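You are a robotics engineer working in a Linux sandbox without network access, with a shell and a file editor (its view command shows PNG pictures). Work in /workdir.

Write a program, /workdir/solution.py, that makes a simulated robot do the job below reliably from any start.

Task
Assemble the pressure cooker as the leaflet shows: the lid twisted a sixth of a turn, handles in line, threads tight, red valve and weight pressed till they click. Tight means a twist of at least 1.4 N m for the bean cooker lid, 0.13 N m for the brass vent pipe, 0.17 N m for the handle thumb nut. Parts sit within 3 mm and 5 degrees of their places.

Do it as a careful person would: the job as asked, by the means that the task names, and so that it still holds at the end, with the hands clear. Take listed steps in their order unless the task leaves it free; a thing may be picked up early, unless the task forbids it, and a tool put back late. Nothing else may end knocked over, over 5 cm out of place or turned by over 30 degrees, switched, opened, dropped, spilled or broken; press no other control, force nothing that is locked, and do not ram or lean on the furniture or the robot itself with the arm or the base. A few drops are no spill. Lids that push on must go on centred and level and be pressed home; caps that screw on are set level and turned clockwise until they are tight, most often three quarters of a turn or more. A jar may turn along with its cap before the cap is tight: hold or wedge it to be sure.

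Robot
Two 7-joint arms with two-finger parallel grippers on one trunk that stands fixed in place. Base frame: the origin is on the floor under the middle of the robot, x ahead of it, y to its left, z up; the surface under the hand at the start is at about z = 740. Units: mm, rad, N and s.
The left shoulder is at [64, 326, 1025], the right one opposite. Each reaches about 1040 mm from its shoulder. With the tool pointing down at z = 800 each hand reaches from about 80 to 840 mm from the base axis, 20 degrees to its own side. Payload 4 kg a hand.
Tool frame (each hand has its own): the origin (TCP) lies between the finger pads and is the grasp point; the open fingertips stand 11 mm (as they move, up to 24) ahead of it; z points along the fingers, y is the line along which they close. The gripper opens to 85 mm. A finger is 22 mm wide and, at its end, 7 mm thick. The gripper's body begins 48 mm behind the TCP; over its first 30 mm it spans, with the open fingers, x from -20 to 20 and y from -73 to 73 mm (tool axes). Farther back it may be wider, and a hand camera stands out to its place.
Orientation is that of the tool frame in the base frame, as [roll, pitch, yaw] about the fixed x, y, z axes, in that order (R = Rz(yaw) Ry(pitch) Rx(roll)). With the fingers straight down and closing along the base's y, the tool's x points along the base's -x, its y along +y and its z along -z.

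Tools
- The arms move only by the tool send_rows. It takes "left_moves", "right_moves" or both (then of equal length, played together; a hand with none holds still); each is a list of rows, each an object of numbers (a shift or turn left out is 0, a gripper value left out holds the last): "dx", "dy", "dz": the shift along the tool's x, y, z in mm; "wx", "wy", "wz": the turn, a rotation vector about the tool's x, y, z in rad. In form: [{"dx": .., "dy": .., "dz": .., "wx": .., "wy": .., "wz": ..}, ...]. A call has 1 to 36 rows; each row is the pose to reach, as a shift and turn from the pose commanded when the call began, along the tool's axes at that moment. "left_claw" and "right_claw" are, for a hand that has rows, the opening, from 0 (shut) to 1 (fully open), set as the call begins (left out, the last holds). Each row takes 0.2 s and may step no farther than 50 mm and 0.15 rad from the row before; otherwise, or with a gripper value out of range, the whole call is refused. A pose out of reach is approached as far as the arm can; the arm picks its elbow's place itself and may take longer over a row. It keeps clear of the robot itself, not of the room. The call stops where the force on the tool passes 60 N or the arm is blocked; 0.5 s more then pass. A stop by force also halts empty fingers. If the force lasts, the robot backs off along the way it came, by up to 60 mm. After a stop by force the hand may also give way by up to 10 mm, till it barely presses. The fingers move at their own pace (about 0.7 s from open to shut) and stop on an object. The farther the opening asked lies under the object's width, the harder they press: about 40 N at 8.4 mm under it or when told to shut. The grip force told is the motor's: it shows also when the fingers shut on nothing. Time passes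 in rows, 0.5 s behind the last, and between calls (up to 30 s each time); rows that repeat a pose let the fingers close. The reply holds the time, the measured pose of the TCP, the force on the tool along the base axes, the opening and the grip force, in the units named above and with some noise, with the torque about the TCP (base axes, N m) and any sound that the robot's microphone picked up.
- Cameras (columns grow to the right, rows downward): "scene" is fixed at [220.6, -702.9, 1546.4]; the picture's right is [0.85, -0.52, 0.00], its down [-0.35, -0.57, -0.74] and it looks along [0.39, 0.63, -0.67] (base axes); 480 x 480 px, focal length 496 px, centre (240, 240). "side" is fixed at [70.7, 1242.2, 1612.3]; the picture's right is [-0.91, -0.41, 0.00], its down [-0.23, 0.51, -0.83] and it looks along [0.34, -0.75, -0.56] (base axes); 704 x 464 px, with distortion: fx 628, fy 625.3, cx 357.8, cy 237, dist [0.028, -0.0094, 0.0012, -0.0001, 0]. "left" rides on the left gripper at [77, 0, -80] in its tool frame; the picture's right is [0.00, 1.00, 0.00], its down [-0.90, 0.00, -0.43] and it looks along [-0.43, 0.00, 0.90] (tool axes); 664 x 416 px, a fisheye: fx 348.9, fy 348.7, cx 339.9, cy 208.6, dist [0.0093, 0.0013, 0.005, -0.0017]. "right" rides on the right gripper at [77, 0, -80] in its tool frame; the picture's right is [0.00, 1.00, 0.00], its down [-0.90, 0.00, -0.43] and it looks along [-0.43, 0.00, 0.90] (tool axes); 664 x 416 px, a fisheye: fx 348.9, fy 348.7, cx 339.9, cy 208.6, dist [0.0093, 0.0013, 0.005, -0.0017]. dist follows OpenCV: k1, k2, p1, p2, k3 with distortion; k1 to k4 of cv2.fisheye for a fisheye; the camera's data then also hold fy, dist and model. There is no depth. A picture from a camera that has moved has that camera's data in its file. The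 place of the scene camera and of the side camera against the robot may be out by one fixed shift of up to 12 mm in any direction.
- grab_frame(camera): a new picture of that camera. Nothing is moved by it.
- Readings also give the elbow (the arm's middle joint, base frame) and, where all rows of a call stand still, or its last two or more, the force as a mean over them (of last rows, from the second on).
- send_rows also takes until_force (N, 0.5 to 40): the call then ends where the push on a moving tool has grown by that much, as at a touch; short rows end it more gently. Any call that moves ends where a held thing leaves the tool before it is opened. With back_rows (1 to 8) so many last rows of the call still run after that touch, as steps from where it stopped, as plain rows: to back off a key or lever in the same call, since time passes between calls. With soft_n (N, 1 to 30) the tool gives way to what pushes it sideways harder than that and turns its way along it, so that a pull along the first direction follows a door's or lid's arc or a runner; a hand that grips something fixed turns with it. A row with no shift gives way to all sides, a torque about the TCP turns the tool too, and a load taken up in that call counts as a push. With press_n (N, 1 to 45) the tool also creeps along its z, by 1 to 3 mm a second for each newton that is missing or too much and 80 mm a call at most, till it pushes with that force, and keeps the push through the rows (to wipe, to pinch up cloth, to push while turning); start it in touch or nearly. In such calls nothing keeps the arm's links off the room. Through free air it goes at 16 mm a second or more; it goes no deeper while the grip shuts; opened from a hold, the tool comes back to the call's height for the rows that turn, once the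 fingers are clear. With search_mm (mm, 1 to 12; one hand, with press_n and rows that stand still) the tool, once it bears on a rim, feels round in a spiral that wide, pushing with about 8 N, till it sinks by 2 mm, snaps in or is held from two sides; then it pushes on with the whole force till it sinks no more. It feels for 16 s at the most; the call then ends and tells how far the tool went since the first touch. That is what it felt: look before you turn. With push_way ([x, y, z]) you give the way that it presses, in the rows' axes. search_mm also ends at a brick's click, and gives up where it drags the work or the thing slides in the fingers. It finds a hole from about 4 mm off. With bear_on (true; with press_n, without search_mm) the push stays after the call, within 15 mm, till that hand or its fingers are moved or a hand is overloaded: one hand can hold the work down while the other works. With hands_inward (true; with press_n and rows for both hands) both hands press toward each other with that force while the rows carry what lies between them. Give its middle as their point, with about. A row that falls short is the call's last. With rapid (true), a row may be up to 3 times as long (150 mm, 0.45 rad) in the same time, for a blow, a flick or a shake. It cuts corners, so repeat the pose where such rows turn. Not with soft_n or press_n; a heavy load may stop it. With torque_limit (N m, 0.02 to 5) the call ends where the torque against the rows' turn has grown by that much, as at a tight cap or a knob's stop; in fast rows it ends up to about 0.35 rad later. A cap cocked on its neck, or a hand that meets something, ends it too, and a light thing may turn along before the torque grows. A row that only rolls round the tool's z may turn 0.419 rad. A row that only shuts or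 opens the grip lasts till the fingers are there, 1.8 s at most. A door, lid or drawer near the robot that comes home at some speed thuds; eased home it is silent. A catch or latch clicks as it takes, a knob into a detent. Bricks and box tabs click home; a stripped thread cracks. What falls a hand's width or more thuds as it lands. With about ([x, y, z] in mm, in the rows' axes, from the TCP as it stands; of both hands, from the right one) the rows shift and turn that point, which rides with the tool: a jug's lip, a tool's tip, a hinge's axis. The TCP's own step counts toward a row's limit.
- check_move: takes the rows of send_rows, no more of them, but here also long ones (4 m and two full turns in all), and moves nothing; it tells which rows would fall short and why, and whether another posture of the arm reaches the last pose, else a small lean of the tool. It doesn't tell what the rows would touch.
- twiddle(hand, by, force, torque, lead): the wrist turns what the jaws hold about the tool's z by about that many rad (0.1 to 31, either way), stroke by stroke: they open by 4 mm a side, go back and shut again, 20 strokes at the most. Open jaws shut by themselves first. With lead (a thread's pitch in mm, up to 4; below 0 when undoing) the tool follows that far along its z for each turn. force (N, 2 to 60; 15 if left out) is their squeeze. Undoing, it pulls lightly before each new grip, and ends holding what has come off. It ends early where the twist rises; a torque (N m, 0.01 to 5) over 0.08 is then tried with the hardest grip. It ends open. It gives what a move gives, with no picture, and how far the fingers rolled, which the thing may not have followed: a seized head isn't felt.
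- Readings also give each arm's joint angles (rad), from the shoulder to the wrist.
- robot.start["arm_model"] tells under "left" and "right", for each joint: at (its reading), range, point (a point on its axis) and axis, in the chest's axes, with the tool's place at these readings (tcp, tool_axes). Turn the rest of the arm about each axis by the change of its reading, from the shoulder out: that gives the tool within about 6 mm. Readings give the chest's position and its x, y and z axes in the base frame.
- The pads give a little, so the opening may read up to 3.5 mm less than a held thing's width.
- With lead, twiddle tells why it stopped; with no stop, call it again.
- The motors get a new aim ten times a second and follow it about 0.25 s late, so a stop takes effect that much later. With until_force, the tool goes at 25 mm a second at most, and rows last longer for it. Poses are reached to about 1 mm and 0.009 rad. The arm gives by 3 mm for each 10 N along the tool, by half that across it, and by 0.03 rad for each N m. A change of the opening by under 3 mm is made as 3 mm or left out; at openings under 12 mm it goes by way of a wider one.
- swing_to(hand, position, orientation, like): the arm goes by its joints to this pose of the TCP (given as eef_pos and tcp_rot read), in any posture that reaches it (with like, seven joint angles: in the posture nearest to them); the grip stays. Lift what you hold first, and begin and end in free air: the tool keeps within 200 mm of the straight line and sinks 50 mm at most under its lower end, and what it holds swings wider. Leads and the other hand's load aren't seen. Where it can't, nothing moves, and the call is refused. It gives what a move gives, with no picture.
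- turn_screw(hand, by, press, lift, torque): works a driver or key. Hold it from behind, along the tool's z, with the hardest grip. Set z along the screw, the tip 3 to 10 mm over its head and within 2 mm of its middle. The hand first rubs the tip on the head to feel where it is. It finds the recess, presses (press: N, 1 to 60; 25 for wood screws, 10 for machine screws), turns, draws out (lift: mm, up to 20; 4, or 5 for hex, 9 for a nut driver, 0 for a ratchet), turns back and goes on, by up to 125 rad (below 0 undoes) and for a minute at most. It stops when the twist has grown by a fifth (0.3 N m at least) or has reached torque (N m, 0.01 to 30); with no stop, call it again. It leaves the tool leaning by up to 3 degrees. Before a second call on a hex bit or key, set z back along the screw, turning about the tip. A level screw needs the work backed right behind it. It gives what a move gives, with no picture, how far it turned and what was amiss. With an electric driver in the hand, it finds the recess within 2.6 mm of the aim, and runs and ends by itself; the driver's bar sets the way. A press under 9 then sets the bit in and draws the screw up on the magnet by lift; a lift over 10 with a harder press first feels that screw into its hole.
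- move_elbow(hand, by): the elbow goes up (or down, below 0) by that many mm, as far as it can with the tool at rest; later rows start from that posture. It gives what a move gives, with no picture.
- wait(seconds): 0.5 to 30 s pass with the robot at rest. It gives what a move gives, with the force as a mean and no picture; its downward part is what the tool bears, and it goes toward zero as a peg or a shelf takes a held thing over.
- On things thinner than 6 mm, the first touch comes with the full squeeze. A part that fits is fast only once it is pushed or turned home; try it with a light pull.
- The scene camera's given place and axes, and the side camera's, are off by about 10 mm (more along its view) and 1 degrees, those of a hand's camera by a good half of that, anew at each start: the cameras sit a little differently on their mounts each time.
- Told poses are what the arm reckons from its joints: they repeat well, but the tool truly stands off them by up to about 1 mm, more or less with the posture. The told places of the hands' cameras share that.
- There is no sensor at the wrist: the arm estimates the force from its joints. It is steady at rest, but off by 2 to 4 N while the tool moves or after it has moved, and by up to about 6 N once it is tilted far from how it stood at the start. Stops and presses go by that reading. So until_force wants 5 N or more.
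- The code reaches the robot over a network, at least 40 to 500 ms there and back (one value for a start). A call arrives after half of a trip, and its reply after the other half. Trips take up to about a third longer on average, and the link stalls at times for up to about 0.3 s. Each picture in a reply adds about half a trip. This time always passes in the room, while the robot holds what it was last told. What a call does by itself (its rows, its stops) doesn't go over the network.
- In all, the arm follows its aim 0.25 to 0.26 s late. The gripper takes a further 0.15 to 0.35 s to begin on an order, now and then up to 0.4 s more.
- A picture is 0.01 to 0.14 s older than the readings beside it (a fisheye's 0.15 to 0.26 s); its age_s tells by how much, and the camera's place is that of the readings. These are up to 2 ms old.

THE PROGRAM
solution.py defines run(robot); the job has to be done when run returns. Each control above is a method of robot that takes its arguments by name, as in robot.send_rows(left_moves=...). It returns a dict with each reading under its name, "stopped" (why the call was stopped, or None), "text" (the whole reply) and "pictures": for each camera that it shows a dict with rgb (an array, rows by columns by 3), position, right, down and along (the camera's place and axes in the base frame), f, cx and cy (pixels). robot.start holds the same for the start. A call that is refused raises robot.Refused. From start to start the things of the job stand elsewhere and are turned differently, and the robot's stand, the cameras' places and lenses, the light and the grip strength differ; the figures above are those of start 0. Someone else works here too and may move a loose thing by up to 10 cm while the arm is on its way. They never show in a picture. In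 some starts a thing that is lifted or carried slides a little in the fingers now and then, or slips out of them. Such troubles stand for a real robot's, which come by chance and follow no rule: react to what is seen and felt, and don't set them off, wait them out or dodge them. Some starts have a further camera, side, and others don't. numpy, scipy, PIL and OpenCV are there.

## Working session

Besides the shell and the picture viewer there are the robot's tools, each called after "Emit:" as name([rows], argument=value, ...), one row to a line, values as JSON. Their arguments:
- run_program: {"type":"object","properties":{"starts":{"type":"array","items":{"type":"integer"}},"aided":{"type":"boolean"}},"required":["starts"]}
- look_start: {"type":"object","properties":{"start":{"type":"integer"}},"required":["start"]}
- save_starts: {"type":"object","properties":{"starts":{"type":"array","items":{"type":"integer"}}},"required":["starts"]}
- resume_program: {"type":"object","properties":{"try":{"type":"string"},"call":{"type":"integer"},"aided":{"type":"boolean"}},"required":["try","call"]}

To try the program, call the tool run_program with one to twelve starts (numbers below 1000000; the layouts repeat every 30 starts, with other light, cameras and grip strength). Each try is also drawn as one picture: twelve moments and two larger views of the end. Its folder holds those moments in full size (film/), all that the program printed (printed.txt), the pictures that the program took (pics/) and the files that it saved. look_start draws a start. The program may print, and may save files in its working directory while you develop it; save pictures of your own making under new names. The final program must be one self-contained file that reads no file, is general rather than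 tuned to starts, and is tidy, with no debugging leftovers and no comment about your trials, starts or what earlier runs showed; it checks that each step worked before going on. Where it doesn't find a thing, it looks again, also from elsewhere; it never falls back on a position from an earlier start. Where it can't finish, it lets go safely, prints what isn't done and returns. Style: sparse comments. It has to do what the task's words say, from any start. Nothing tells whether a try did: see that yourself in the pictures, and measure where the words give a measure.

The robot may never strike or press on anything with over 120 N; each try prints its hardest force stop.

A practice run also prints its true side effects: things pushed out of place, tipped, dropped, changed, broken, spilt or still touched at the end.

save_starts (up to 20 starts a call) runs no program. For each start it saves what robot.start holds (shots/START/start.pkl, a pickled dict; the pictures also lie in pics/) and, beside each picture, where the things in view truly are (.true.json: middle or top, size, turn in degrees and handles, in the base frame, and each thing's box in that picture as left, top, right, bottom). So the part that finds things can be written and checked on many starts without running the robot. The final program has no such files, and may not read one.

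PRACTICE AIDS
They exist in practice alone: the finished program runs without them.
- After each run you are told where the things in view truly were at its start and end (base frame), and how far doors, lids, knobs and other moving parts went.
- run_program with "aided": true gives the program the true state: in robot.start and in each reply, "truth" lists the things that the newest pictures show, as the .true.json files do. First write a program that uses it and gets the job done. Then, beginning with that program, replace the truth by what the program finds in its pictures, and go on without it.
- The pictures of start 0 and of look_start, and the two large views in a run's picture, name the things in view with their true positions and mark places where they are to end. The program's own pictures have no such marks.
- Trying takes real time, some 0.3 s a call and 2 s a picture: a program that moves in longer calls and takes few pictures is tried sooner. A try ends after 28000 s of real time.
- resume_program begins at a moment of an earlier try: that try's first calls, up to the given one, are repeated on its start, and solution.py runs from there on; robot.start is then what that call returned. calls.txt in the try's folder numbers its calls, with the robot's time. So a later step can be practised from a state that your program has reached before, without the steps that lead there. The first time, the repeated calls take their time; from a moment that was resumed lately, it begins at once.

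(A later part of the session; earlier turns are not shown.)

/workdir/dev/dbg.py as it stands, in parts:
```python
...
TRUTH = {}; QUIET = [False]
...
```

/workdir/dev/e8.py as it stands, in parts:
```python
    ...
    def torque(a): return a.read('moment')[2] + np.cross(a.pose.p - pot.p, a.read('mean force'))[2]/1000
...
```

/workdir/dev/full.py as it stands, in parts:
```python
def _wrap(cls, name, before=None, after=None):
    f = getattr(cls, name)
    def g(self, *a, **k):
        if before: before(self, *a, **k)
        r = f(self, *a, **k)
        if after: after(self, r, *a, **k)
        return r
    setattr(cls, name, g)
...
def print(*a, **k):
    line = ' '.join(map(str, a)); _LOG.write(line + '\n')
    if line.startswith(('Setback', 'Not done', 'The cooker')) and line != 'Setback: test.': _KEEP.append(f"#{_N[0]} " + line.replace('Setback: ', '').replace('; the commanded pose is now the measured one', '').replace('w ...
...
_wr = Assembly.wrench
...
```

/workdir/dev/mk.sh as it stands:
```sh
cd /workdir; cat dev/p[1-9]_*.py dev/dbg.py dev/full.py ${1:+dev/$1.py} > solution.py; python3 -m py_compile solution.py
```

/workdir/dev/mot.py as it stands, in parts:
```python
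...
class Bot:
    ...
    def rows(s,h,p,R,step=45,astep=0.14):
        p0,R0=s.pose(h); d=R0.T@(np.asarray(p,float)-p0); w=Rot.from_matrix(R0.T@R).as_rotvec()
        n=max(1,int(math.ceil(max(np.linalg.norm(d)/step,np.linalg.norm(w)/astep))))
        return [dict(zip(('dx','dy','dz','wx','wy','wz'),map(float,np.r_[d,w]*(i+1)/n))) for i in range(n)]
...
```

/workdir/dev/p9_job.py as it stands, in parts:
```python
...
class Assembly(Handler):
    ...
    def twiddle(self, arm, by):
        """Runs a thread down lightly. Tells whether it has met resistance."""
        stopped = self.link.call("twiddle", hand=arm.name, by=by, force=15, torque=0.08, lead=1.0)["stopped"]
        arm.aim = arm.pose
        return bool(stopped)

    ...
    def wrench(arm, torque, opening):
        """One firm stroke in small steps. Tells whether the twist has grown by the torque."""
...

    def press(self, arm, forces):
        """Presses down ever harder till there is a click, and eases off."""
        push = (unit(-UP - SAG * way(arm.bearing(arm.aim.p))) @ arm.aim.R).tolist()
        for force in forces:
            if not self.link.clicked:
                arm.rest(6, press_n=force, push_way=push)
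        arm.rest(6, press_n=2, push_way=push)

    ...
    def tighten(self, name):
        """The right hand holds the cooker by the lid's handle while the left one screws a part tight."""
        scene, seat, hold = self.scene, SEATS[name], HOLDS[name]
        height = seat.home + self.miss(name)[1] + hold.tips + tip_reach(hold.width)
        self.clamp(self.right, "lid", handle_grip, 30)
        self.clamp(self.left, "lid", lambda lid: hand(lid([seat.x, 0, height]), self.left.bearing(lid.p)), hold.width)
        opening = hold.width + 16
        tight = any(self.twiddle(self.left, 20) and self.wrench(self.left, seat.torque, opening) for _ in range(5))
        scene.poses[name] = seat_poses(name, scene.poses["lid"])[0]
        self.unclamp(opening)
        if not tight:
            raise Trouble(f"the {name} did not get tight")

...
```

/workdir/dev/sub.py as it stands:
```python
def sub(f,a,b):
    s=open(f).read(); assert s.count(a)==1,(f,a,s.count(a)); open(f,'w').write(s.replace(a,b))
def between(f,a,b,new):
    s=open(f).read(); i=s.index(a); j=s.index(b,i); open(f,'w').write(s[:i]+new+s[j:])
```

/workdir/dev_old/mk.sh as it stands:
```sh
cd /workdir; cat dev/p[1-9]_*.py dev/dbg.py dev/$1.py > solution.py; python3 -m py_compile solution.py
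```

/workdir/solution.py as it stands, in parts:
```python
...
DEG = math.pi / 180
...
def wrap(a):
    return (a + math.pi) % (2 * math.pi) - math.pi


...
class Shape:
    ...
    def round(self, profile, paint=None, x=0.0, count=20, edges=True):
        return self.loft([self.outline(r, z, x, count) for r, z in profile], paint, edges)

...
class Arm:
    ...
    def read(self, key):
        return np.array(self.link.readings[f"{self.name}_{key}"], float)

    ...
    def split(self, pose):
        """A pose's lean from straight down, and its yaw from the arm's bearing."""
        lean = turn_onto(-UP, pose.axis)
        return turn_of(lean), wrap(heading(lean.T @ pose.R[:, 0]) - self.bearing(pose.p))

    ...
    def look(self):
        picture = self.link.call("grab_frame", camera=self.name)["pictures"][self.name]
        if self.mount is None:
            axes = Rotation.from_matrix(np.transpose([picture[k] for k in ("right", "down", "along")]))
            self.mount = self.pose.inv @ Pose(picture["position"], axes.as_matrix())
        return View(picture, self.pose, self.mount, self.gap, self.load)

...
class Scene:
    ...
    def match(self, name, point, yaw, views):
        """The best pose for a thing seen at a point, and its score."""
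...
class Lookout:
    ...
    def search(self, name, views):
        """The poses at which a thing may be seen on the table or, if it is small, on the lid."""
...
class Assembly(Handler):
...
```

View /workdir/runs/064_start551/film.png

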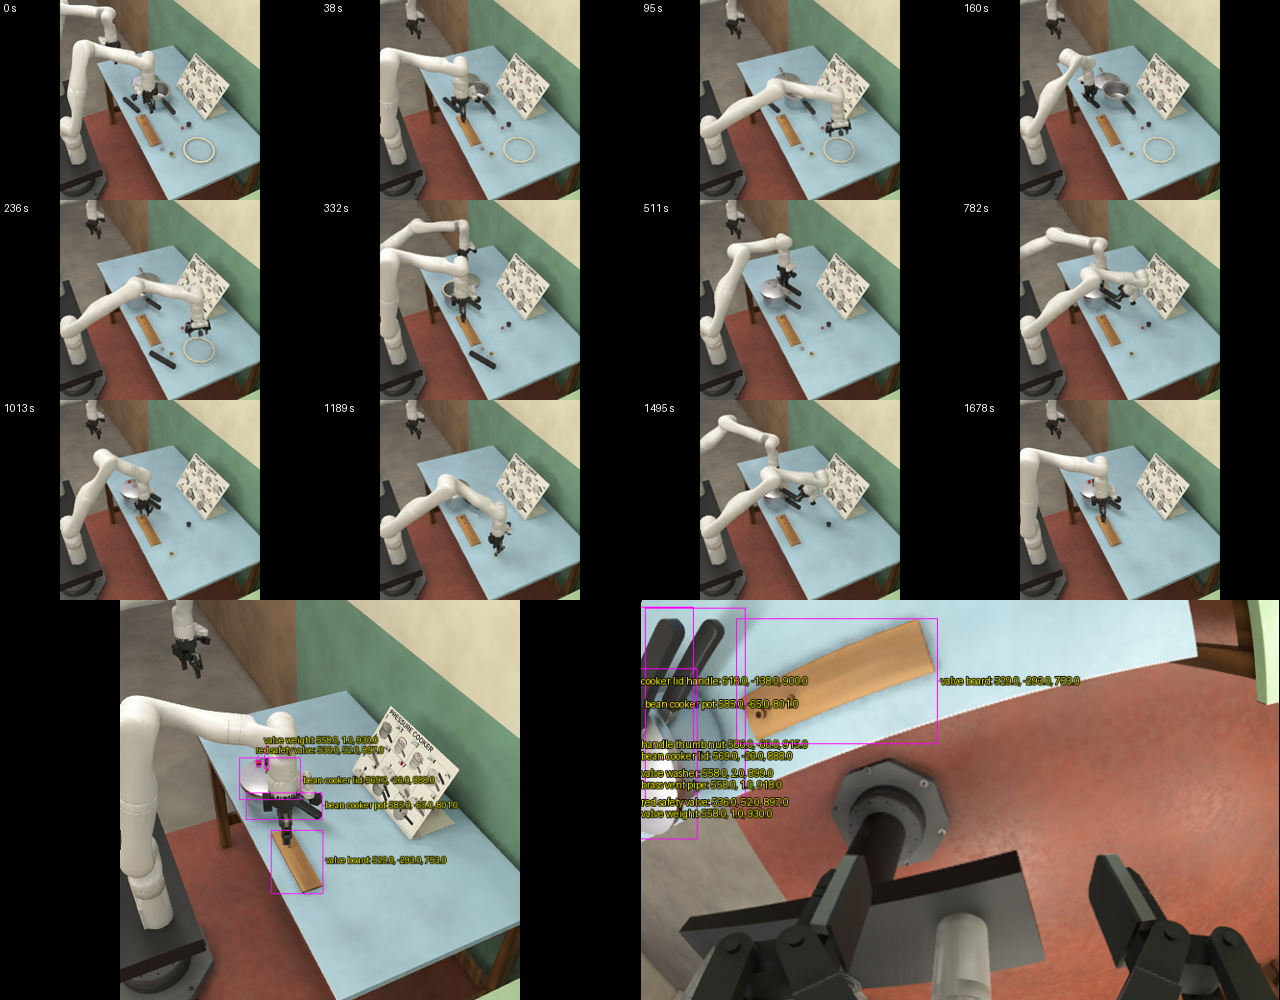

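```bash
cd /workdir && for d in runs/063_start*; do echo "$d clicks: $(grep -c -i 'heard:.*\(snap\|click\)' $d/log.txt) push_home: $(grep -c '== push_home' $d/log.txt) other: $(grep -o -i 'heard:.*' $d/log.txt | grep -v -i 'snap\|click' | cut -c1-50 | sort | uniq -c | tr '\n' ';')"; grep 'wrench' $d/log.txt | awk '{n=split($0,a,"|"); m=split(a[2],b," "); printf "   %s ... %s %s %s (%d steps)\n", a[1], b[m-2], b[m-1], b[m], m}'; awk '/== twist_lid/{f=1} /closed/{if(f){print "    lid:",last; f=0}} f&&/about/{last=$0}' $d/log.txt | cut -c1-200; done
```

```text
runs/063_start231 clicks: 2 push_home: 0 other: 
      wrench True -1 1 8 16 12  ... 35 31 36 (6 steps)
      wrench True 14 15 7 6 6  ... 30 48 60 (18 steps)
    lid: 
runs/063_start232 clicks: 2 push_home: 1 other:       1 heard: thud | stopped in row 5 (left hand): the he;
      wrench True -13 -19 3 -7 -2  ... 17 38 23 (15 steps)
      wrench True -6 -18 -19 1 -15  ... 8 20 14 (9 steps)
    lid: 
runs/063_start233 clicks: 2 push_home: 1 other: 
      wrench True -12 -1 5 -11 -16  ... 15 29 21 (21 steps)
      wrench True -1 4 -6 -10 -10  ... 29 17 17 (5 steps)
    lid: 
runs/063_start234 clicks: 2 push_home: 1 other: 
      wrench True 13 12 6 14 17  ... 40 34 46 (6 steps)
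      wrench True 6 11 13 9 9  ... 34 30 37 (14 steps)
    lid: 
runs/063_start235 clicks: 2 push_home: 1 other: 
      wrench True 12 6 32 11 22  ... 35 45 60 (7 steps)
      wrench True 11 31 16 5 20  ... 43 35 59 (8 steps)
    lid: 
runs/063_start236 clicks: 2 push_home: 0 other:       1 heard: thud | stopped in row 14 (right hand): the ;      1 heard: thud | stopped in row 15 (right hand): the ;
      wrench True 12 16 18 12 11  ... 36 44 46 (5 steps)
      wrench True 4 9 -3 -9 -4  ... 23 20 33 (11 steps)
    lid: 
runs/063_start237 clicks: 2 push_home: 1 other: 
      wrench True 20 15 10 14 0  ... 33 37 45 (12 steps)
      wrench True 8 -4 1 3 5  ... 31 28 27 (7 steps)
    lid: 
runs/063_start238 clicks: 2 push_home: 1 other: 
      wrench True 18 16 5 2 8  ... 34 36 51 (16 steps)
      wrench True -2 3 -3 5 5  ...  43 43 (2 steps)
    lid: 
runs/063_start239 clicks: 2 push_home: 1 other:       1 heard: thud | stopped in row 12 (left hand): the h;
      wrench True 1 -5 0 0 6  ... 21 29 37 (7 steps)
      wrench True 3 9 9 -4 2  ... 24 33 44 (4 steps)
    lid: 
runs/063_start240 clicks: 2 push_home: 1 other: 
      wrench True -5 1 -4 -2 -1  ... 30 27 36 (7 steps)
      wrench True 6 -1 0 10 18  ... 26 39 45 (19 steps)
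    lid: 
runs/063_start241 clicks: 2 push_home: 0 other: 
      wrench True 7 14 9 14 16  ... 32 40 46 (8 steps)
      wrench True 13 5 2 10 17  ... 30 42 38 (11 steps)
    lid: 
runs/063_start242 clicks: 2 push_home: 1 other: 
      wrench True -5 -15 -18 -9 -12  ... 16 17 18 (7 steps)
      wrench True -18 -12 -9 -7 -16  ... 12 16 31 (12 steps)
    lid: 
```

```bash
cd /workdir && grep -h 'wrench' runs/063_start*/log.txt runs/062_start*/log.txt | cut -c1-170; grep -A32 '== twist_lid' runs/063_start242/log.txt | cut -c1-150 | tail -22
```

```text
   wrench True -1 1 8 16 12 | 20 32 31 35 31 36
   wrench True 14 15 7 6 6 | 21 26 24 15 6 7 -5 7 2 -5 -10 -8 -13 19 16 30 48 60
   wrench True -13 -19 3 -7 -2 | 5 15 6 6 8 -4 -14 4 -17 -20 -6 -3 17 38 23
   wrench True -6 -18 -19 1 -15 | -18 -17 -19 -28 -21 -1 8 20 14
   wrench True -12 -1 5 -11 -16 | -1 8 17 15 10 3 15 16 4 16 -5 -12 0 4 3 1 0 5 15 29 21
   wrench True -1 4 -6 -10 -10 | -8 0 29 17 17
   wrench True 13 12 6 14 17 | 26 31 24 40 34 46
   wrench True 6 11 13 9 9 | 5 15 9 8 0 -1 10 14 10 21 27 34 30 37
   wrench True 12 6 32 11 22 | 39 27 37 46 35 45 60
   wrench True 11 31 16 5 20 | 5 27 20 35 31 43 35 59
   wrench True 12 16 18 12 11 | 32 20 36 44 46
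   wrench True 4 9 -3 -9 -4 | -1 0 1 -8 -7 -7 17 22 23 20 33
   wrench True 20 15 10 14 0 | 10 26 19 27 17 -1 11 33 25 33 37 45
   wrench True 8 -4 1 3 5 | 7 6 20 12 31 28 27
   wrench True 18 16 5 2 8 | 31 28 29 26 41 35 31 19 17 19 12 17 30 34 36 51
   wrench True -2 3 -3 5 5 | 43 43
   wrench True 1 -5 0 0 6 | -1 12 21 27 21 29 37
   wrench True 3 9 9 -4 2 | 20 24 33 44
   wrench True -5 1 -4 -2 -1 | -2 -10 7 9 30 27 36
   wrench True 6 -1 0 10 18 | 26 29 14 20 21 26 19 23 16 19 2 2 -7 -12 -15 19 26 39 45
   wrench True 7 14 9 14 16 | 36 36 24 26 39 32 40 46
   wrench True 13 5 2 10 17 | 8 16 7 13 4 21 21 13 30 42 38
   wrench True -5 -15 -18 -9 -12 | 2 0 7 0 16 17 18
   wrench True -18 -12 -9 -7 -16 | 10 7 4 -13 -22 -14 -22 -16 5 12 16 31
   wrench True -16 3 -2 -9 0 | 2 -21 -3 2 25 1 2 1 19 23 33
   wrench True 3 -4 9 1 12 | -6 -4 -9 -3 3 -16 5 12 23 10 26 15 13 48 45
   wrench True -24 -22 -10 -25 -23 | 18 -5 -4 7 -6 15
   wrench True -7 -24 -6 -24 -35 | -25 -2 -14 -4 -15 -14 -10 -8 -3 7 13
   wrench True 13 9 3 10 10 | 20 13 -7 4 13 23 38 39 49
   wrench True 6 1 0 0 0 | 22 25 38
   wrench True 5 10 9 5 5 | 19 32 61
   wrench True 16 1 -3 -6 -7 | 11 22 23 40
   wrench True -9 -9 -19 -30 -24 | -14 -4 -9 -3 -18 -15 -6 0 25 20
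   wrench True 3 0 -9 -14 -18 | -2 2 0 -15 -19 -22 -22 -15 3 16 9 29
   wrench True -26 -13 -18 -40 -31 | -19 -14 4 6 20
   wrench True -11 5 -8 -27 -31 | -32 -34 -30 -29 -28 -31 -20 -7 -15 -15 -8 -3 9 13 20
   wrench True 14 20 16 -4 18 | 23 20 32 39 48
   wrench True 23 30 26 15 26 | 58 45 34 29 27 37 17 39 27 13 16 19 10 8 43 65 48
   wrench True -11 -8 0 -17 -19 | -6 3 3 18 15 19
   wrench True -26 -23 -28 -24 -21 | -20 -26 -21 -19 -7 -7 -5 -7 13
   wrench True 9 -4 -9 -1 -8 | 3 6 -8 0 10 6 15 20 21 23 29
   wrench True -11 -7 6 -8 -3 | 4 6 2 7 20 13 11 -7 3 4 -11 -2 20 16 27
   wrench True 6 -4 -11 -6 1 | 0 0 5 10 18 40 36
   wrench True 0 -9 -1 -12 -5 | 9 0 0 -18 -6 -2 -3 24 1 14 19 31
   wrench False 18 30 23 17 21 | 45 41 41 40 40 48 38 50 32 22 7 13 9 12 10 21 42 50 41 38 38 32 34 6 13 15 1 8
   wrench True 21 16 27 14 13 | 23 13 8 23 37 49 23 24 13 16 24 25 23 4 10 0 29 39 52 28 36 36 53 44
   wrench True 12 23 16 14 19 | 8 8 -4 -3 3 -14 -15 2 22 23 24 46 53
   wrench True -23 -35 -24 -30 -23 | 4 2 -10 12
   wrench True -20 -35 -22 -22 -12 | -1 -5 -1 2 29
  #195 look left
  #196 487.0 send l  p[655.0,-3.6,945.5] F[2.1,0.4,0.1] M[-0.24,0.55,-0.01] g42.8/0.1 
  #197 490.1 send l {'until_force': 9} p[655.1,-3.6,910.8] F[2.3,1.1,1.3] M[-0.24,0.46,0.01] g42.8/0.0 
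  #198 492.3 send l {'left_claw': 0.0} p[655.1,-3.9,910.4] F[1.8,0.6,2.9] M[-0.13,0.66,0.11] g22.0/42.5 
  #199 493.5 send l  p[655.1,-3.8,910.5] F[2.3,0.1,1.8] M[-0.05,0.76,0.24] g22.0/43.4 
  #200 495.6 send l {'press_n': 8} p[650.9,-12.7,910.2] F[-0.8,3.4,9.5] M[-0.17,0.69,-0.04] g22.0/43.2 
  #201 497.7 send l {'press_n': 8} p[645.2,-21.2,909.9] F[-0.2,3.2,7.3] M[-0.18,0.69,0.12] g22.0/43.2 
  #202 499.7 send l {'press_n': 8} p[638.6,-28.2,910.0] F[1.0,2.5,10.1] M[0.03,0.78,0.09] g22.0/43.1 
  #203 501.8 send l  p[630.9,-35.0,909.8] F[1.9,2.7,8.3] M[-0.13,0.96,-0.03] g22.0/43.1 
  #204 503.9 send l  p[623.1,-39.7,909.6] F[1.9,2.3,7.8] M[-0.03,0.73,0.39] g22.0/43.0 
  #205 506.0 send l  p[619.8,-41.4,909.3] F[3.2,-1.7,5.7] M[0.24,0.3,0.41] g22.0/42.7 
  #206 508.1 send l  p[617.5,-42.4,909.2] F[3.0,0.5,6.1] M[0.04,0.61,0.59] g22.0/42.7 
  #207 510.2 send l  p[613.9,-43.4,909.0] F[4.9,0.3,6.7] M[0.08,0.66,0.59] g22.0/43.1 
  #208 512.2 send l  p[610.9,-44.4,908.9] F[4.8,0.0,6.1] M[0.21,0.66,0.75] g22.0/42.6 
  #209 514.3 send l  p[608.0,-45.5,908.8] F[2.5,1.2,3.9] M[-0.46,-0.22,0.92] g22.0/42.7 
  #210 516.4 send l  p[604.8,-46.0,908.7] F[6.5,0.9,0.7] M[-0.5,0.13,0.93] g22.0/42.7 
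  #211 518.5 send l  p[601.1,-46.4,908.6] F[7.9,-0.1,5.1] M[0.13,0.89,0.73] g22.5/43.2 
  #212 520.6 send l  p[597.7,-47.0,908.4] F[6.9,-1.0,4.4] M[-0.27,0.29,0.94] g22.5/42.9 
  #213 522.6 send l  p[596.6,-46.8,908.4] F[11.1,-1.9,3.9] M[-0.18,0.18,1.3] g22.8/43.1 
  #214 525.1 send l {'left_claw': 0.68} p[597.2,-46.3,908.4] F[2.2,-0.1,1.1] M[0.1,0.56,-0.11] g58.5/0.0 left hand out of reach,approached as far as t
  #215 526.4 send l  p[597.2,-46.3,908.5] F[2.2,-0.1,1.1] M[0.1,0.55,-0.11] g58.5/0.0 
  #216 528.1 send r {'right_claw': 0.61} p[616.6,-195.8,844.0] F[-0.1,-1.0,0.1] M[0.06,0.0,0.01] g52.5/0.0 
```

```bash
cd /workdir && ls -t dev | head -80 | tr '\n' ' '; echo; grep -l "OVER" dev/*.py; grep -il "crack\|strip" runs/*/log.txt runs/*/printed.txt 2>/dev/null | head -20; cat dev/dbg.py; cat dev/e_resume.py
```

```text
p9_job.py p8_handle.py p7_look.py p6_scene.py p5_arm.py p4_models.py p3_view.py p2_shape.py p1_geom.py old063 t_sim.py full.py t_table.py e_resume.py old059 t_survey2.py feats.pkl cands.pkl cands_old.pkl old058 t_feat.py t_cand.py e6.py e_drop.py t_x.py t_y.py t_ring2.py t_still.py t_ring.py t_perch.py old051 layouts.pkl t_cache.py old049 lib.py e5.py t_plan.py mk.sh e4.py sub.py old046 t_home.py e3.py e2.py res.py e1.py L maps.py t_survey.py fitdev.py t_close.py data.py t_trim.py bundle.pkl bun.py d1.py e9.py e8.py e8b.py e5b.py x0.py e6b.py dbg.py e7.py e7b.py t1.py view.py g4.py g3.py g2.py g1.py c4.py c3.py c2.py mounts.pkl c1.py mot.py kin_c.py kin.py leaf.py 
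dev/e3.py
dev/full.py


import pickle as _pk, os as _os
np.set_printoptions(precision=1, suppress=True, linewidth=170)
TRUTH = {}; QUIET = [False]
_N = [0]
NAMES = {'bean cooker pot':'pot','bean cooker lid':'lid','cooker sealing ring':'ring','valve board':'board','cooker lid handle':'handle','handle thumb nut':'nut','red safety valve':'valve','valve washer':'washer','brass vent pipe':'pipe','valve weight':'weight','pressure cooker leaflet':'leaflet'}
def _note(rep):
    for t in rep.get('truth') or []: TRUTH[NAMES.get(t['name'],t['name'])] = t
_call = Link.call
def _logged(self, name, **a):
    if not TRUTH: _note(self.robot.start)
    rep = _call(self, name, **a); _N[0] += 1; _note(rep)
    if name != 'grab_frame':
        h = a.get('hand') or ('left' if 'left_moves' in a else 'right')
        extra = {k: (round(v,2) if isinstance(v,float) else v) for k, v in a.items() if not k.endswith('moves') and k not in ('hand','position','orientation','like','about')}
        known = ('clock','left_','right_','chest','left joints allow','right joints allow')
        text = ' | '.join(l for l in rep.get('text','').split('\n') if not l.startswith(known))
        text = text.replace('the commanded pose now lies on the row\'s line, as far along as the tool got','').replace('the force on the tool changed by as much as was asked','FORCE')
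        if name == 'twiddle': text += str({k: v for k, v in rep.items() if not k.startswith(known) and k not in ('text','truth','pictures')})
        if h+'_eef_pos' in rep and not QUIET[0]:
            print(f"  #{_N[0]} {rep['clock']} {name[:4]} {h[0]} {extra or ''} p{rep[h+'_eef_pos']} F{rep[h+'_ft_force']} M{rep[h+'_moment']} g{rep[h+'_finger_gap']}/{rep[h+'_grasp_force']} {text}".replace(', ',','))
    return rep
Link.call = _logged
_look = Arm.look
def _saved(self):
    v = _look(self); v.n = _N[0]; picture = self.link.readings['pictures'][self.name]
    _pk.dump(dict(picture, rgb=cv2.imencode('.jpg',picture['rgb'],[cv2.IMWRITE_JPEG_QUALITY,98,cv2.IMWRITE_JPEG_SAMPLING_FACTOR,cv2.IMWRITE_JPEG_SAMPLING_FACTOR_444])[1], pose=(self.pose.p, self.pose.R), mount=(self.mount.p, self.mount.R), gap=self.gap, truth=dict(TRUTH), hand=self.name), open(f'v{_N[0]:04d}.pkl', 'wb'))
    if not QUIET[0]: print(f'  #{_N[0]} look {self.name}')
    return v
Arm.look = _saved
def true_pose(n, T=None):
    t = (T or TRUTH)[n]; c = np.array(t['centre'], float); y = t['yaw']*DEG
    off = {'pot':71.5,'lid':29,'handle':76.5}.get(n,0)
    return level(at(c-off*way(y), c[2]-t['size'][2]/2), y)
def ps(p): return f"{p.p} yaw {p.yaw/DEG:.1f} tilt {p.tilt/DEG:.1f}"

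_send = Arm.send
def _sent(self, *a, **k):
    r = _send(self, *a, **k); m = self.pose.p - self.aim.p
    if SHOWMISS: print('      miss', m, turn_of(self.pose.R @ self.aim.R.T)*1000)
    return r
Arm.send = _sent
SHOWMISS = False

ONLY = ['handle']
def _run(robot):
    job = Assembly(robot); scene = job.scene
    for arm in job.arms:
        if norm(arm.aim.p - arm.home.p) > 5: arm.swing(arm.home)
    for arm in job.arms: arm.calibrate()
    job.link.call('grab_frame', camera='scene')
    views = job.sweep(); job.table, scene.leaflet = table_area(views), leaflet_foot(views)
    for n in KINDS:
        if n in TRUTH: scene.poses[n] = true_pose(n)
    scene.attach('ring', 'pot'); scene.attach('pot', 'lid')
    job.locate('lid', job.left)
    for n in SEATS:
        if job.is_home(n): scene.attach(n, 'lid')
    job.reserved = level(at(scene.poses['lid'].p, TABLE), scene.poses['lid'].yaw)(COOKER)
    for n in ONLY:
        print('RESULT', n, job.attempt(functools.partial(job.mount, n)))
    job.recover(); job.link.call('grab_frame', camera='scene')
```

```bash
cd /workdir && grep -l "^OVER = [0-9.]*[1-9]\|; OVER = 0\.[0-9]" runs/*/solution.py | head -20; grep -h "wrench" $(grep -l "^OVER = [0-9.]*[1-9]\|; OVER = 0\.[0-9]" runs/*/solution.py | sed 's/solution.py/log.txt/') | cut -c1-220 | head -40
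```

```text
runs/046_start0/solution.py
runs/046_start1/solution.py
runs/046_start10/solution.py
runs/046_start11/solution.py
runs/046_start12/solution.py
runs/046_start13/solution.py
runs/046_start2/solution.py
runs/046_start3/solution.py
runs/046_start5/solution.py
runs/046_start6/solution.py
runs/046_start8/solution.py
runs/046_start9/solution.py
   wrench False -12 -11 -8 -3 -5 | 33 33 38 44 40 30 40 29 28 13 7 6 4 -3 -1 6 26 44 45 43 28 26 13 3 4 2 -4
   wrench False 6 8 8 7 6 | 27 28 35 45 45 35 35 28 24 39 24 23 17 14 9 -3 12 30 33 31 32 22 25 11 25 17 11
   wrench False 1 -4 -4 -4 0 | 7 6 0 -10 -5 -2 -8 1 16 9 21 21 42 45 46 43 37 30 28 27 26 28 24 20 16 17 -1
   wrench False 2 -2 13 -14 1 | 30 35 16 13 19 31 30 32 38 41 44 27 40 35 32 23 22 20 6 24 23 20 -3 32 15 31 42
   wrench False 7 15 12 4 18 | 22 18 22 20 4 2 1 14 4 4 23 34 33 34 39 68 46 41 34 35 38 36 38 49 52 57 20
   wrench False -3 6 12 14 5 | 21 17 15 14 -2 0 0 15 33 47 25 41 52 28 30 19 26 16 17 15 7 13 3 19 19 36 36
   wrench False -5 -5 -8 -7 -8 | 3 21 21 15 12 23 7 11 2 3 -4 16 25 32 26 31 33 37 32 22 26 19 10 2 -4 -14 -15
   wrench False -17 -18 -23 -26 -29 | -20 -23 -18 -25 -25 -31 -21 -21 -16 -7 4 15 2 3 7 23 30 31 17 11 16 15 4 17 0 7 -5
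   wrench False -4 -7 -5 -4 -8 | 29 37 28 30 28 24 7 4 -12 -18 -18 -27 -24 -29 -41 -20 8 35 24 15 23 13 31 24 31 28 25
   wrench False 2 0 -3 -8 -8 | -18 -4 -6 18 13 22 27 26 37 20 36 26 25 -2 5 -9 -1 -16 -13 -25 4 29 40 33 19 17 24
   wrench False -10 -10 -1 -13 -13 | 2 13 20 17 22 24 19 19 10 13 4 14 10 2 6 -4 -4 6 18 35 20 19 16 16 8 12 13
   wrench False -4 -5 -5 -5 -10 | -2 -7 -4 -5 -11 8 11 26 26 14 10 7 5 0 1 6 -2 -8 2 21 22 29 27 16 18 17 20
   wrench False -3 3 0 -7 -11 | 8 9 8 -5 -5 4 15 21 45 17 25 14 26 9 -6 -3 -2 -5 -5 17 30 32 23 26 16 23 12
   wrench False -6 -9 -8 -7 3 | 14 5 3 -2 -5 -11 -20 5 16 14 21 32 47 43 41 32 29 27 25 16 22 6 7 8 10 9 0
   wrench False -13 -7 -7 -1 -6 | 12 9 0 -3 4 5 15 22 32 29 28 13 19 18 17 10 22 6 -3 -7 -3 20 22 21 17 27 8
   wrench False -9 -3 -14 1 -18 | 19 15 15 22 15 7 1 4 -6 17 17 10 25 23 27 19 11 1 18 -10 -4 -6 -9 7 31 34 25
   wrench False -2 -2 -14 -18 -1 | 26 21 18 10 14 13 7 6 -8 -2 1 32 28 25 17 13 11 12 3 6 -9 -13 -4 14 30 31 21
   wrench False -9 3 2 -9 5 | 28 29 13 16 24 12 4 4 1 1 0 13 19 34 18 26 23 5 23 -3 15 -2 4 -8 -1 25 25
   wrench False -1 -6 -8 -14 -1 | 36 17 15 5 0 14 7 12 15 -1 -11 5 -1 17 7 8 5 16 7 4 10 -4 -1 -17 4 18 35
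   wrench False -9 -12 -11 0 -7 | -5 5 8 3 -5 -14 -8 -5 -13 6 1 24 20 22 20 37 24 18 21 22 19 19 29 17 8 7 9
   wrench False -8 -13 -15 -9 -7 | 6 13 18 14 23 23 30 31 43 36 35 26 24 14 23 5 -2 0 -15 -6 6 24 22 17 15 12 12
   wrench False 5 0 -6 1 3 | 6 4 -3 13 3 6 21 25 23 21 32 26 22 23 34 26 11 17 10 7 4 -22 -2 19 32 46 43
```

```bash
cd /workdir && cp solution.py dev/final_064.py && cat > dev/e_tight.py <<'E'

_PART = [None]
_wrap(Assembly, 'tighten', before=lambda self, n: _PART.__setitem__(0, n))
def _stroke(arm, torque, opening, tag, shut=True):
    seq, send, jaws = [], arm.send, arm.jaws
    def s2(rows, *a, **k):
        r = send(rows, *a, **k)
        if len(rows) == 3 and rows[0]['wz'] == 0.05:
            seq.append((round(100 * arm.read('moment')[2]), TRUTH[_PART[0]]['yaw']))
        if 'heard' in r['text']: print('HEARD', re.search('heard:.*', r['text'])[0])
        return r
    arm.send = s2; QUIET[0] = True
    if not shut: arm.jaws = lambda o: None
    arm.look(); y0 = TRUTH[_PART[0]]['yaw']
    try: r = _wr(arm, torque, opening)
    finally:
        del arm.send
        if not shut: del arm.jaws
    arm.look(); y1 = TRUTH[_PART[0]]['yaw']; QUIET[0] = False
    idle = np.mean([s[0] for s in seq[:5]])
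    print('TIGHT', _PART[0], tag, r, f'turned {wrap((y0 - y1) * DEG) / DEG:.0f} lid {TRUTH["lid"]["yaw"]} |', ' '.join(f'{s[0] - idle:.0f}' + (f'({wrap((y0 - s[1]) * DEG) / DEG:.0f})' if s[1] != p[1] else '') for p, s in zip(seq[4:], seq[5:])))
    return r
def _wrench3(arm, torque, opening):
    r = _stroke(arm, torque, opening, 'real')
    if r:
        _stroke(arm, 9, opening, 'open', False)
        _stroke(arm, 9, opening, 'more')
        _stroke(arm, 9, opening, 'more')
    return r
Assembly.wrench = staticmethod(_wrench3)
_tw = Assembly.twiddle
def _twid(self, arm, by):
    r = _tw(self, arm, by); print('TIGHT twiddle', by, self.link.readings['text'].split('\n')[-1][:200], '/', self.link.readings['stopped']); return r
Assembly.twiddle = _twid
E
sh dev/mk.sh e_tight && echo ok
```

```text
ok
```

Emit:
run_program(starts=[334,458,520,582], aided=true)

```text
start 334: the program ran to its end; ended at 2074 s after 839 calls; force stops 0; side effects: none; picture: runs/065_start334/film.png
truly, at the start (base frame, mm): bean cooker pot middle [600.0, -32.0, 801.0], turned -90.0 degrees; cooker sealing ring middle [707.0, -404.0, 745.0], turned -65.0 degrees; cooker lid handle middle [424.0, 100.0, 749.0], turned -85.0 degrees; valve washer middle [459.0, -220.0, 759.0], turned -93.0 degrees; bean cooker lid middle [651.0, 401.0, 773.0], turned 27.0 degrees; handle thumb nut middle [411.0, -102.0, 746.0], turned -78.0 degrees; red safety valve middle [736.0, -146.0, 750.0], turned -131.0 degrees; brass vent pipe middle [586.0, -402.0, 749.0], turned 163.0 degrees; valve weight middle [401.0, -39.0, 756.0], turned -8.0 degrees; valve board middle [455.0, -275.0, 753.0], turned -93.0 degrees
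truly, at the end (base frame, mm): bean cooker pot middle [582.0, -40.0, 801.0], turned -89.0 degrees; cooker sealing ring middle [580.0, 31.0, 862.0], turned -19.0 degrees; cooker lid handle middle [584.0, -121.0, 900.0], turned -88.0 degrees; valve washer middle [580.0, 31.0, 899.0], turned -86.0 degrees; bean cooker lid middle [581.0, 2.0, 888.0], turned -88.0 degrees; handle thumb nut middle [582.0, -44.0, 915.0], turned -135.0 degrees; red safety valve middle [579.0, 86.0, 897.0], turned -121.0 degrees; brass vent pipe middle [580.0, 31.0, 918.0], turned -73.0 degrees; valve weight middle [580.0, 31.0, 930.0], turned -40.0 degrees; valve board middle [455.0, -275.0, 753.0], turned -93.0 degrees
#839 The cooker is assembled.
cpu 176 lid 1/-0/1 han 1/0 nut 1/1 val 1/0 was 0/1 pip 0/1 wei 0/0

start 458: the program ran to its end; ended at 1819 s after 818 calls; force stops 0; side effects: none; picture: runs/065_start458/film.png
truly, at the start (base frame, mm): bean cooker pot middle [738.0, -131.0, 801.0], turned -85.0 degrees; cooker sealing ring middle [744.0, -478.0, 745.0], turned -91.0 degrees; cooker lid handle middle [554.0, 3.0, 749.0], turned -110.0 degrees; valve washer middle [542.0, -323.0, 759.0], turned -88.0 degrees; bean cooker lid middle [727.0, 251.0, 773.0], turned 4.0 degrees; handle thumb nut middle [745.0, -382.0, 756.0], turned -79.0 degrees; red safety valve middle [519.0, -182.0, 750.0], turned 155.0 degrees; brass vent pipe middle [673.0, -491.0, 751.0], turned 43.0 degrees; valve weight middle [536.0, -514.0, 766.0], turned -47.0 degrees; valve board middle [544.0, -378.0, 753.0], turned -88.0 degrees
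truly, at the end (base frame, mm): bean cooker pot middle [592.0, -36.0, 801.0], turned -81.0 degrees; cooker sealing ring middle [580.0, 35.0, 862.0], turned -37.0 degrees; cooker lid handle middle [604.0, -115.0, 900.0], turned -81.0 degrees; valve washer middle [581.0, 35.0, 899.0], turned -81.0 degrees; bean cooker lid middle [586.0, 6.0, 888.0], turned -81.0 degrees; handle thumb nut middle [593.0, -39.0, 915.0], turned -60.0 degrees; red safety valve middle [572.0, 89.0, 897.0], turned -133.0 degrees; brass vent pipe middle [581.0, 35.0, 918.0], turned 85.0 degrees; valve weight middle [581.0, 35.0, 930.0], turned 18.0 degrees; valve board middle [544.0, -378.0, 753.0], turned -88.0 degrees
#818 The cooker is assembled.
cpu 179 lid 1/-0/0 han 1/0 nut 0/1 val 1/0 was 1/1 pip 1/1 wei 1/0

start 520: the program ran to its end; ended at 1928 s after 835 calls; force stops 0; side effects: none; picture: runs/065_start520/film.png
truly, at the start (base frame, mm): bean cooker pot middle [703.0, 113.0, 801.0], turned -100.0 degrees; cooker sealing ring middle [707.0, -344.0, 745.0], turned -146.0 degrees; cooker lid handle middle [520.0, 257.0, 749.0], turned 77.0 degrees; valve washer middle [515.0, -95.0, 759.0], turned -90.0 degrees; bean cooker lid middle [678.0, 560.0, 773.0], turned 14.0 degrees; handle thumb nut middle [464.0, -169.0, 746.0], turned 159.0 degrees; red safety valve middle [463.0, -338.0, 750.0], turned 92.0 degrees; brass vent pipe middle [550.0, -290.0, 759.0], turned -64.0 degrees; valve weight middle [693.0, -363.0, 755.0], turned -161.0 degrees; valve board middle [515.0, -150.0, 753.0], turned -90.0 degrees
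truly, at the end (base frame, mm): bean cooker pot middle [563.0, 41.0, 801.0], turned -67.0 degrees; cooker sealing ring middle [535.0, 107.0, 862.0], turned -93.0 degrees; cooker lid handle middle [594.0, -32.0, 900.0], turned -67.0 degrees; valve washer middle [536.0, 107.0, 899.0], turned 55.0 degrees; bean cooker lid middle [547.0, 80.0, 888.0], turned -67.0 degrees; handle thumb nut middle [564.0, 38.0, 915.0], turned -174.0 degrees; red safety valve middle [514.0, 158.0, 897.0], turned 150.0 degrees; brass vent pipe middle [535.0, 107.0, 918.0], turned -96.0 degrees; valve weight middle [535.0, 107.0, 930.0], turned 96.0 degrees
#835 The cooker is assembled.
cpu 177 lid 1/-0/0 han 1/0 nut 1/1 val 1/0 was 0/1 pip 1/1 wei 1/0

start 582: the program ran to its end; ended at 2052 s after 880 calls; force stops 0; side effects: none; picture: runs/065_start582/film.png
truly, at the start (base frame, mm): bean cooker pot middle [650.0, -132.0, 801.0], turned -90.0 degrees; cooker sealing ring middle [764.0, -524.0, 745.0], turned 0.0 degrees; cooker lid handle middle [500.0, 134.0, 749.0], turned 95.0 degrees; valve washer middle [515.0, -295.0, 759.0], turned -90.0 degrees; bean cooker lid middle [688.0, 234.0, 773.0], turned 109.0 degrees; handle thumb nut middle [625.0, -605.0, 746.0], turned 14.0 degrees; red safety valve middle [451.0, -351.0, 750.0], turned -156.0 degrees; brass vent pipe middle [449.0, -426.0, 749.0], turned -105.0 degrees; valve weight middle [707.0, -358.0, 756.0], turned 151.0 degrees; valve board middle [515.0, -350.0, 753.0], turned -90.0 degrees
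truly, at the end (base frame, mm): bean cooker pot middle [581.0, -51.0, 801.0], turned -88.0 degrees; cooker sealing ring middle [578.0, 20.0, 862.0], turned 48.0 degrees; cooker lid handle middle [585.0, -130.0, 900.0], turned -88.0 degrees; valve washer middle [579.0, 21.0, 899.0], turned -63.0 degrees; bean cooker lid middle [579.0, -8.0, 888.0], turned -88.0 degrees; handle thumb nut middle [581.0, -54.0, 915.0], turned 57.0 degrees; red safety valve middle [576.0, 76.0, 897.0], turned -129.0 degrees; brass vent pipe middle [578.0, 21.0, 918.0], turned -130.0 degrees; valve weight middle [578.0, 21.0, 930.0], turned -168.0 degrees; valve board middle [515.0, -350.0, 753.0], turned -90.0 degrees
#880 The cooker is assembled.
cpu 185 lid 1/-0/0 han 2/0 nut 0/1 val 0/0 was 1/1 pip 0/1 wei 0/0
```

```bash
cd /workdir && cp dev/final_064.py solution.py; for d in runs/065_start*; do echo $d; grep -h "^TIGHT\|HEARD" $d/log.txt | cut -c1-260; done
```

```text
runs/065_start334
TIGHT twiddle 10 strokes: 5 / None
TIGHT twiddle 20 strokes: 6 / None
TIGHT twiddle 20 stopped: the twist at the wrist rose to the torque asked for / the twist at the wrist rose to the torque asked for
TIGHT nut real True turned 9 lid -88.0 | 3 10(1) 17(3) 27(5) 24(7) 33(9)
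TIGHT nut open False turned 0 lid -88.0 | 11 20 15 21 21 22 22 17 9 6 1 -10 -10 -4 2 -2 4 7 9 5 11 3 14 22 27 28 34 27
TIGHT nut more False turned 12 lid -88.0 | 4 4 -0 -12 -7 15(1) 10(3) 13(5) 22(7) 21(9) 24(10) 13 11(11) 11 2 -13 -16 -14 -9 -22 -18 5 17 14 16(12) 13 8 8
TIGHT nut more False turned 2 lid -88.0 | 21 10 9 13 -1 -2 -8 -33 -16 4 14(1) 20 2 6 -1 -4 -19 -20 -9 -7 -25 -3 20 32(2) 25 23 10 20
TIGHT twiddle 10 strokes: 5 / None
TIGHT twiddle 20 stopped: the twist at the wrist rose to the torque asked for / the twist at the wrist rose to the torque asked for
TIGHT pipe real True turned 9 lid -88.0 | 20(3) 13(4) 15 19 19 10 5(3) 19(-6) 13(-3) 23(0) 22(3) 23(6) 34(9)
TIGHT pipe open False turned 0 lid -88.0 | -4 -2 -8 -13 -10 -5 -3 -4 -10 -5 0 -1 -4 -8 0 4 5 10 5 4 -8 -5 -7 -11 -2 -5 -5 -8
TIGHT pipe more False turned 11 lid -88.0 | 9 12 1 10 -1(1) -7(0) 5 -1 -6 -8 -23 -17(-1) 20(0) 14(2) 23(4) 29(6) 34(8) 32(9) 23 15(10) 26 27 16(11) 11 -1 -4 -2 2
TIGHT pipe more False turned 3 lid -88.0 | 32 29(1) 38 30 39 35 13 12 7 9 -5 -17 -21 -31 -40 -31 -2(0) 38(1) 35 32(2) 42 35 17(3) 26 21 25 18 19
runs/065_start458
TIGHT twiddle 10 strokes: 5 / None
TIGHT twiddle 20 strokes: 6 / None
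TIGHT twiddle 20 stopped: the twist at the wrist rose to the torque asked for / the twist at the wrist rose to the torque asked for
TIGHT nut real True turned 6 lid -81.0 | 6 17 23(2) 32(4) 32(6)
TIGHT nut open False turned 0 lid -81.0 | -1 -8 -3 -4 -10 -13 -14 -13 -7 -5 -7 2 -2 -6 -3 0 -2 0 -1 -11 -7 -11 -1 -2 2 4 1 -5
TIGHT nut more False turned 12 lid -81.0 | -16 -13 -4 14 32 38(2) 50(5) 50(7) 49(9) 40(10) 49 36 37(11) 43 23 12 10 4 -1 12 29 36 49 31(12) 34 31 20 18
TIGHT nut more False turned 2 lid -81.0 | 27 21 12 22 1 -2 -16 -11 5 23 17(1) 8 18 1 0 6 5 2 3 -11 -8 10 13 13(2) 11 2 6 6
TIGHT twiddle 10 strokes: 5 / None
TIGHT twiddle 20 stopped: the twist at the wrist rose to the torque asked for / the twist at the wrist rose to the torque asked for
TIGHT pipe real True turned 8 lid -81.0 | 28(3) 37(6) 36(8)
TIGHT pipe open False turned 0 lid -81.0 | 2 10 9 18 14 24 23 18 6 7 -2 -4 -9 -0 7 16 23 14 12 7 8 8 -2 6 9 12 8 10
TIGHT pipe more False turned 7 lid -81.0 | 5 24 39(2) 56(4) 30 35(5) 18 29 31 19(6) 14 18 14 22 18 8 -2 -5 -7 -8 -13 -17 -28 0 23 18 31 38(7)
TIGHT pipe more False turned 2 lid -81.0 | -5 -15(-1) -12 22 33(0) 42 36(1) 39 40 35 27 29(2) 30 27 13 13 9 9 -4 4 -7 -9 -13(1) -23 -11 13 22(2) 12
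runs/065_start520
TIGHT twiddle 10 strokes: 5 / None
TIGHT twiddle 20 strokes: 6 / None
TIGHT twiddle 20 stopped: the twist at the wrist rose to the torque asked for / the twist at the wrist rose to the torque asked for
TIGHT nut real True turned 6 lid -67.0 | 10(1) 18(2) 0 4(1) 4 26(2) 33(3) 29(6)
TIGHT nut open False turned 0 lid -67.0 | -0 8 8 8 8 8 9 6 13 6 4 5 8 6 2 6 -0 -6 -1 -5 -13 -0 -0 8 4 6 11 8
TIGHT nut more False turned 13 lid -67.0 | 16 14 4 7 -4 -2 13 27 28(2) 34(4) 28(6) 31(9) 32(11) 49(12) 37 35 35 19 13(13) 23 9 4 11 19(12) 32(13) 41 49 48
TIGHT nut more False turned 3 lid -67.0 | 45 49(1) 30 31 17 10 2 6 0 -5 -7 -3 25 29 22(2) 14 20 9 10 -1 0 -1 -11 -15 -2 11 21 22(3)
TIGHT twiddle 10 strokes: 5 / None
TIGHT twiddle 20 stopped: the twist at the wrist rose to the torque asked for / the twist at the wrist rose to the torque asked for
TIGHT pipe real True turned 9 lid -67.0 | 19(2) 23(4) 28(7) 48(9)
TIGHT pipe open False turned 0 lid -67.0 | 8 -2 -1 1 0 -3 -10 -9 -9 -3 -2 -3 1 -4 3 2 2 -11 -7 -10 -7 4 2 9 9 13 5 7
TIGHT pipe more False turned 7 lid -67.0 | -16 -16(-1) 13 44(0) 40(2) 45(4) 52(5) 48(6) 40 35 36(7) 33 29 23 18 7 8 6 13 4 3 -2 -17 -16 -25 -9 19 41
TIGHT pipe more False turned 2 lid -67.0 | -21 -16 -24 -21 -9(-1) 21(0) 53 50 34(1) 32 36 26(2) 32 33 23 31 24 17 10 -9 -10 -5 -5 -9 -15 -29(1) 5 42(2)
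runs/065_start582
TIGHT twiddle 10 strokes: 5 / None
TIGHT twiddle 20 strokes: 6 / None
TIGHT twiddle 20 stopped: the twist at the wrist rose to the torque asked for / the twist at the wrist rose to the torque asked for
TIGHT nut real True turned 13 lid -88.0 | 30(3) 16(6) 27(8) 31(11) 33(13)
TIGHT nut open False turned 0 lid -88.0 | 16 0 0 -2 -6 7 -6 -1 4 0 -2 -6 24 3 6 -1 3 -7 -18 -2 1 7 -5 -4 13 4 -15 5
TIGHT nut more False turned 4 lid -88.0 | -3 -12 -20 2 23(1) 36(3) 25 18 25 -7 7 5 2 0 1 -26 9 30 29(4) 26 7 11 21 15 -4 -2 -11 -14
TIGHT nut more False turned 2 lid -88.0 | 22 2 -5 6 22 29 54(1) 39 30 16 32 14 11 19 -10 15 2 13 27 50(2) 28 24 45 23 27 5 15 4
TIGHT twiddle 10 strokes: 5 / None
TIGHT twiddle 20 stopped: the twist at the wrist rose to the torque asked for / the twist at the wrist rose to the torque asked for
TIGHT pipe real True turned 16 lid -88.0 | -2(2) -2 4 -14 3 9(-9) 16(-6) 1(-3) 1(0) -1(3) 22(6) 7(9) 11(11) 45(14) 60(16)
TIGHT pipe open False turned 0 lid -88.0 | 6 8 10 16 4 -6 -7 -8 -1 1 -9 10 5 5 -2 -2 -6 -2 -2 18 8 7 -0 -3 8 1 6 10
TIGHT pipe more False turned 4 lid -88.0 | 5 15 23 -2 20 4 2 -14 -11 -8 -12 -9 -24 -6 34 44(1) 28(2) 15 29(3) 20 39 30 28(4) 17 1 3 9 9
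TIGHT pipe more False turned 2 lid -88.0 | 28 35 12 8 6 4 2 7 -0 -15 -5 2 -4 -19 1 15 37 59(1) 32 39 50(2) 43 8 47 21 10 6 17
```

```bash
cd /workdir && cmp solution.py dev/final_064.py && echo "solution = final_064"; python3 - <<'E'
import glob,re,collections
pat=collections.Counter()
for f in sorted(glob.glob('runs/0[56]*/log.txt')):
    part=None; seq=[]
    for l in open(f):
        m=re.match(r'== mount (\w+)',l)
        if m:
            if seq: pat[(part,' '.join(seq))]+=1
            part,seq=m[1],[]
        if ' twid ' in l: seq.append('S' if 'twist at the wrist rose' in l else 'o' if 'stopped' not in l.split('{',2)[1] else '?')
        if l.startswith('   wrench'): seq.append('W' if 'True' in l else 'w')
    if seq: pat[(part,' '.join(seq))]+=1
for k,v in pat.most_common(): print(v,k)
def grips(p):
    out=[]
    for f in sorted(glob.glob(p)):
        g=[float(x) for x in re.findall(r'send l .* g2[12]\.\d/(\d\d\.\d)',open(f).read())]
        if g: out.append(round(sorted(g)[len(g)//2]))
    return sorted(out)
print('over-tightened runs, grip N',grips('runs/046_*/log.txt'),grips('runs/065_*/log.txt'))
a=grips('runs/0[56]*/log.txt'); print('all',a[0],a[-1],len(a))
E
grep -h -o -i "heard: [a-z ,]*" runs/*/log.txt | sort | uniq -c
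```

```text
solution = final_064
87 ('nut', 'o o S W')
84 ('pipe', 'o S W')
4 ('nut', 'o o S')
4 ('pipe', 'o S')
3 ('pipe', 'S o S W')
3 ('nut', 'o o S w S W')
1 ('pipe', 'o o S W')
1 ('pipe', 'o S w S W')
1 ('nut', 'S o o S W')
over-tightened runs, grip N [30, 31, 32, 35, 36, 36, 39, 40, 40, 42] [31, 36, 39, 39]
all 29 45 102
      1 heard: pop
    222 heard: snap
      2 heard: snap 
     10 heard: thud
     31 heard: thud 
      2 heard: thud,thud,thud
      2 heard: thud,thud,thud,thud
```

```bash
cd /workdir/dev && grep -l -i "heard: pop" ../runs/*/log.txt | head -2; grep -h -i -B1 "heard: pop" ../runs/*/log.txt | cut -c1-220; python3 - <<'E'
from sub import *
sub('p9_job.py','''        tight = any(self.twiddle(self.left, 20) and self.wrench(self.left, seat.torque, opening) for _ in range(5))
''','''        tight = any(self.twiddle(self.left, 20) and self.proves_tight(seat.torque, opening) for _ in range(5))
''')
sub('p9_job.py','''    def press(self, arm, forces):
''','''    def proves_tight(self, torque, opening):
        """The reading of the twist drifts, so two strokes in a row have to reach the torque."""
        return all(self.wrench(self.left, torque, opening) for _ in range(2))

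    def press(self, arm, forces):
''')
sub('e_tight.py','''    r = _stroke(arm, torque, opening, 'real')
    if r:
        _stroke(arm, 9, opening, 'open', False)
        _stroke(arm, 9, opening, 'more')
        _stroke(arm, 9, opening, 'more')
    return r
''','''    return _stroke(arm, torque, opening, 'real')
_wrap(Assembly, 'proves_tight', after=lambda self, r, t, o: r and [_stroke(self.left, 9, o, 'more') for _ in range(2)])
''')
E
cd /workdir; sh dev/mk.sh e_tight && echo ok
```

```text
../runs/046_start13/log.txt
== sweep  [#550 t1313.9]
  #551 1326.8 send l  p[580.7,378.9,1036.4] F[2.3,-4.1,0.2] M[0.68,0.15,0.16] g17.6/39.9 heard: pop
ok
```

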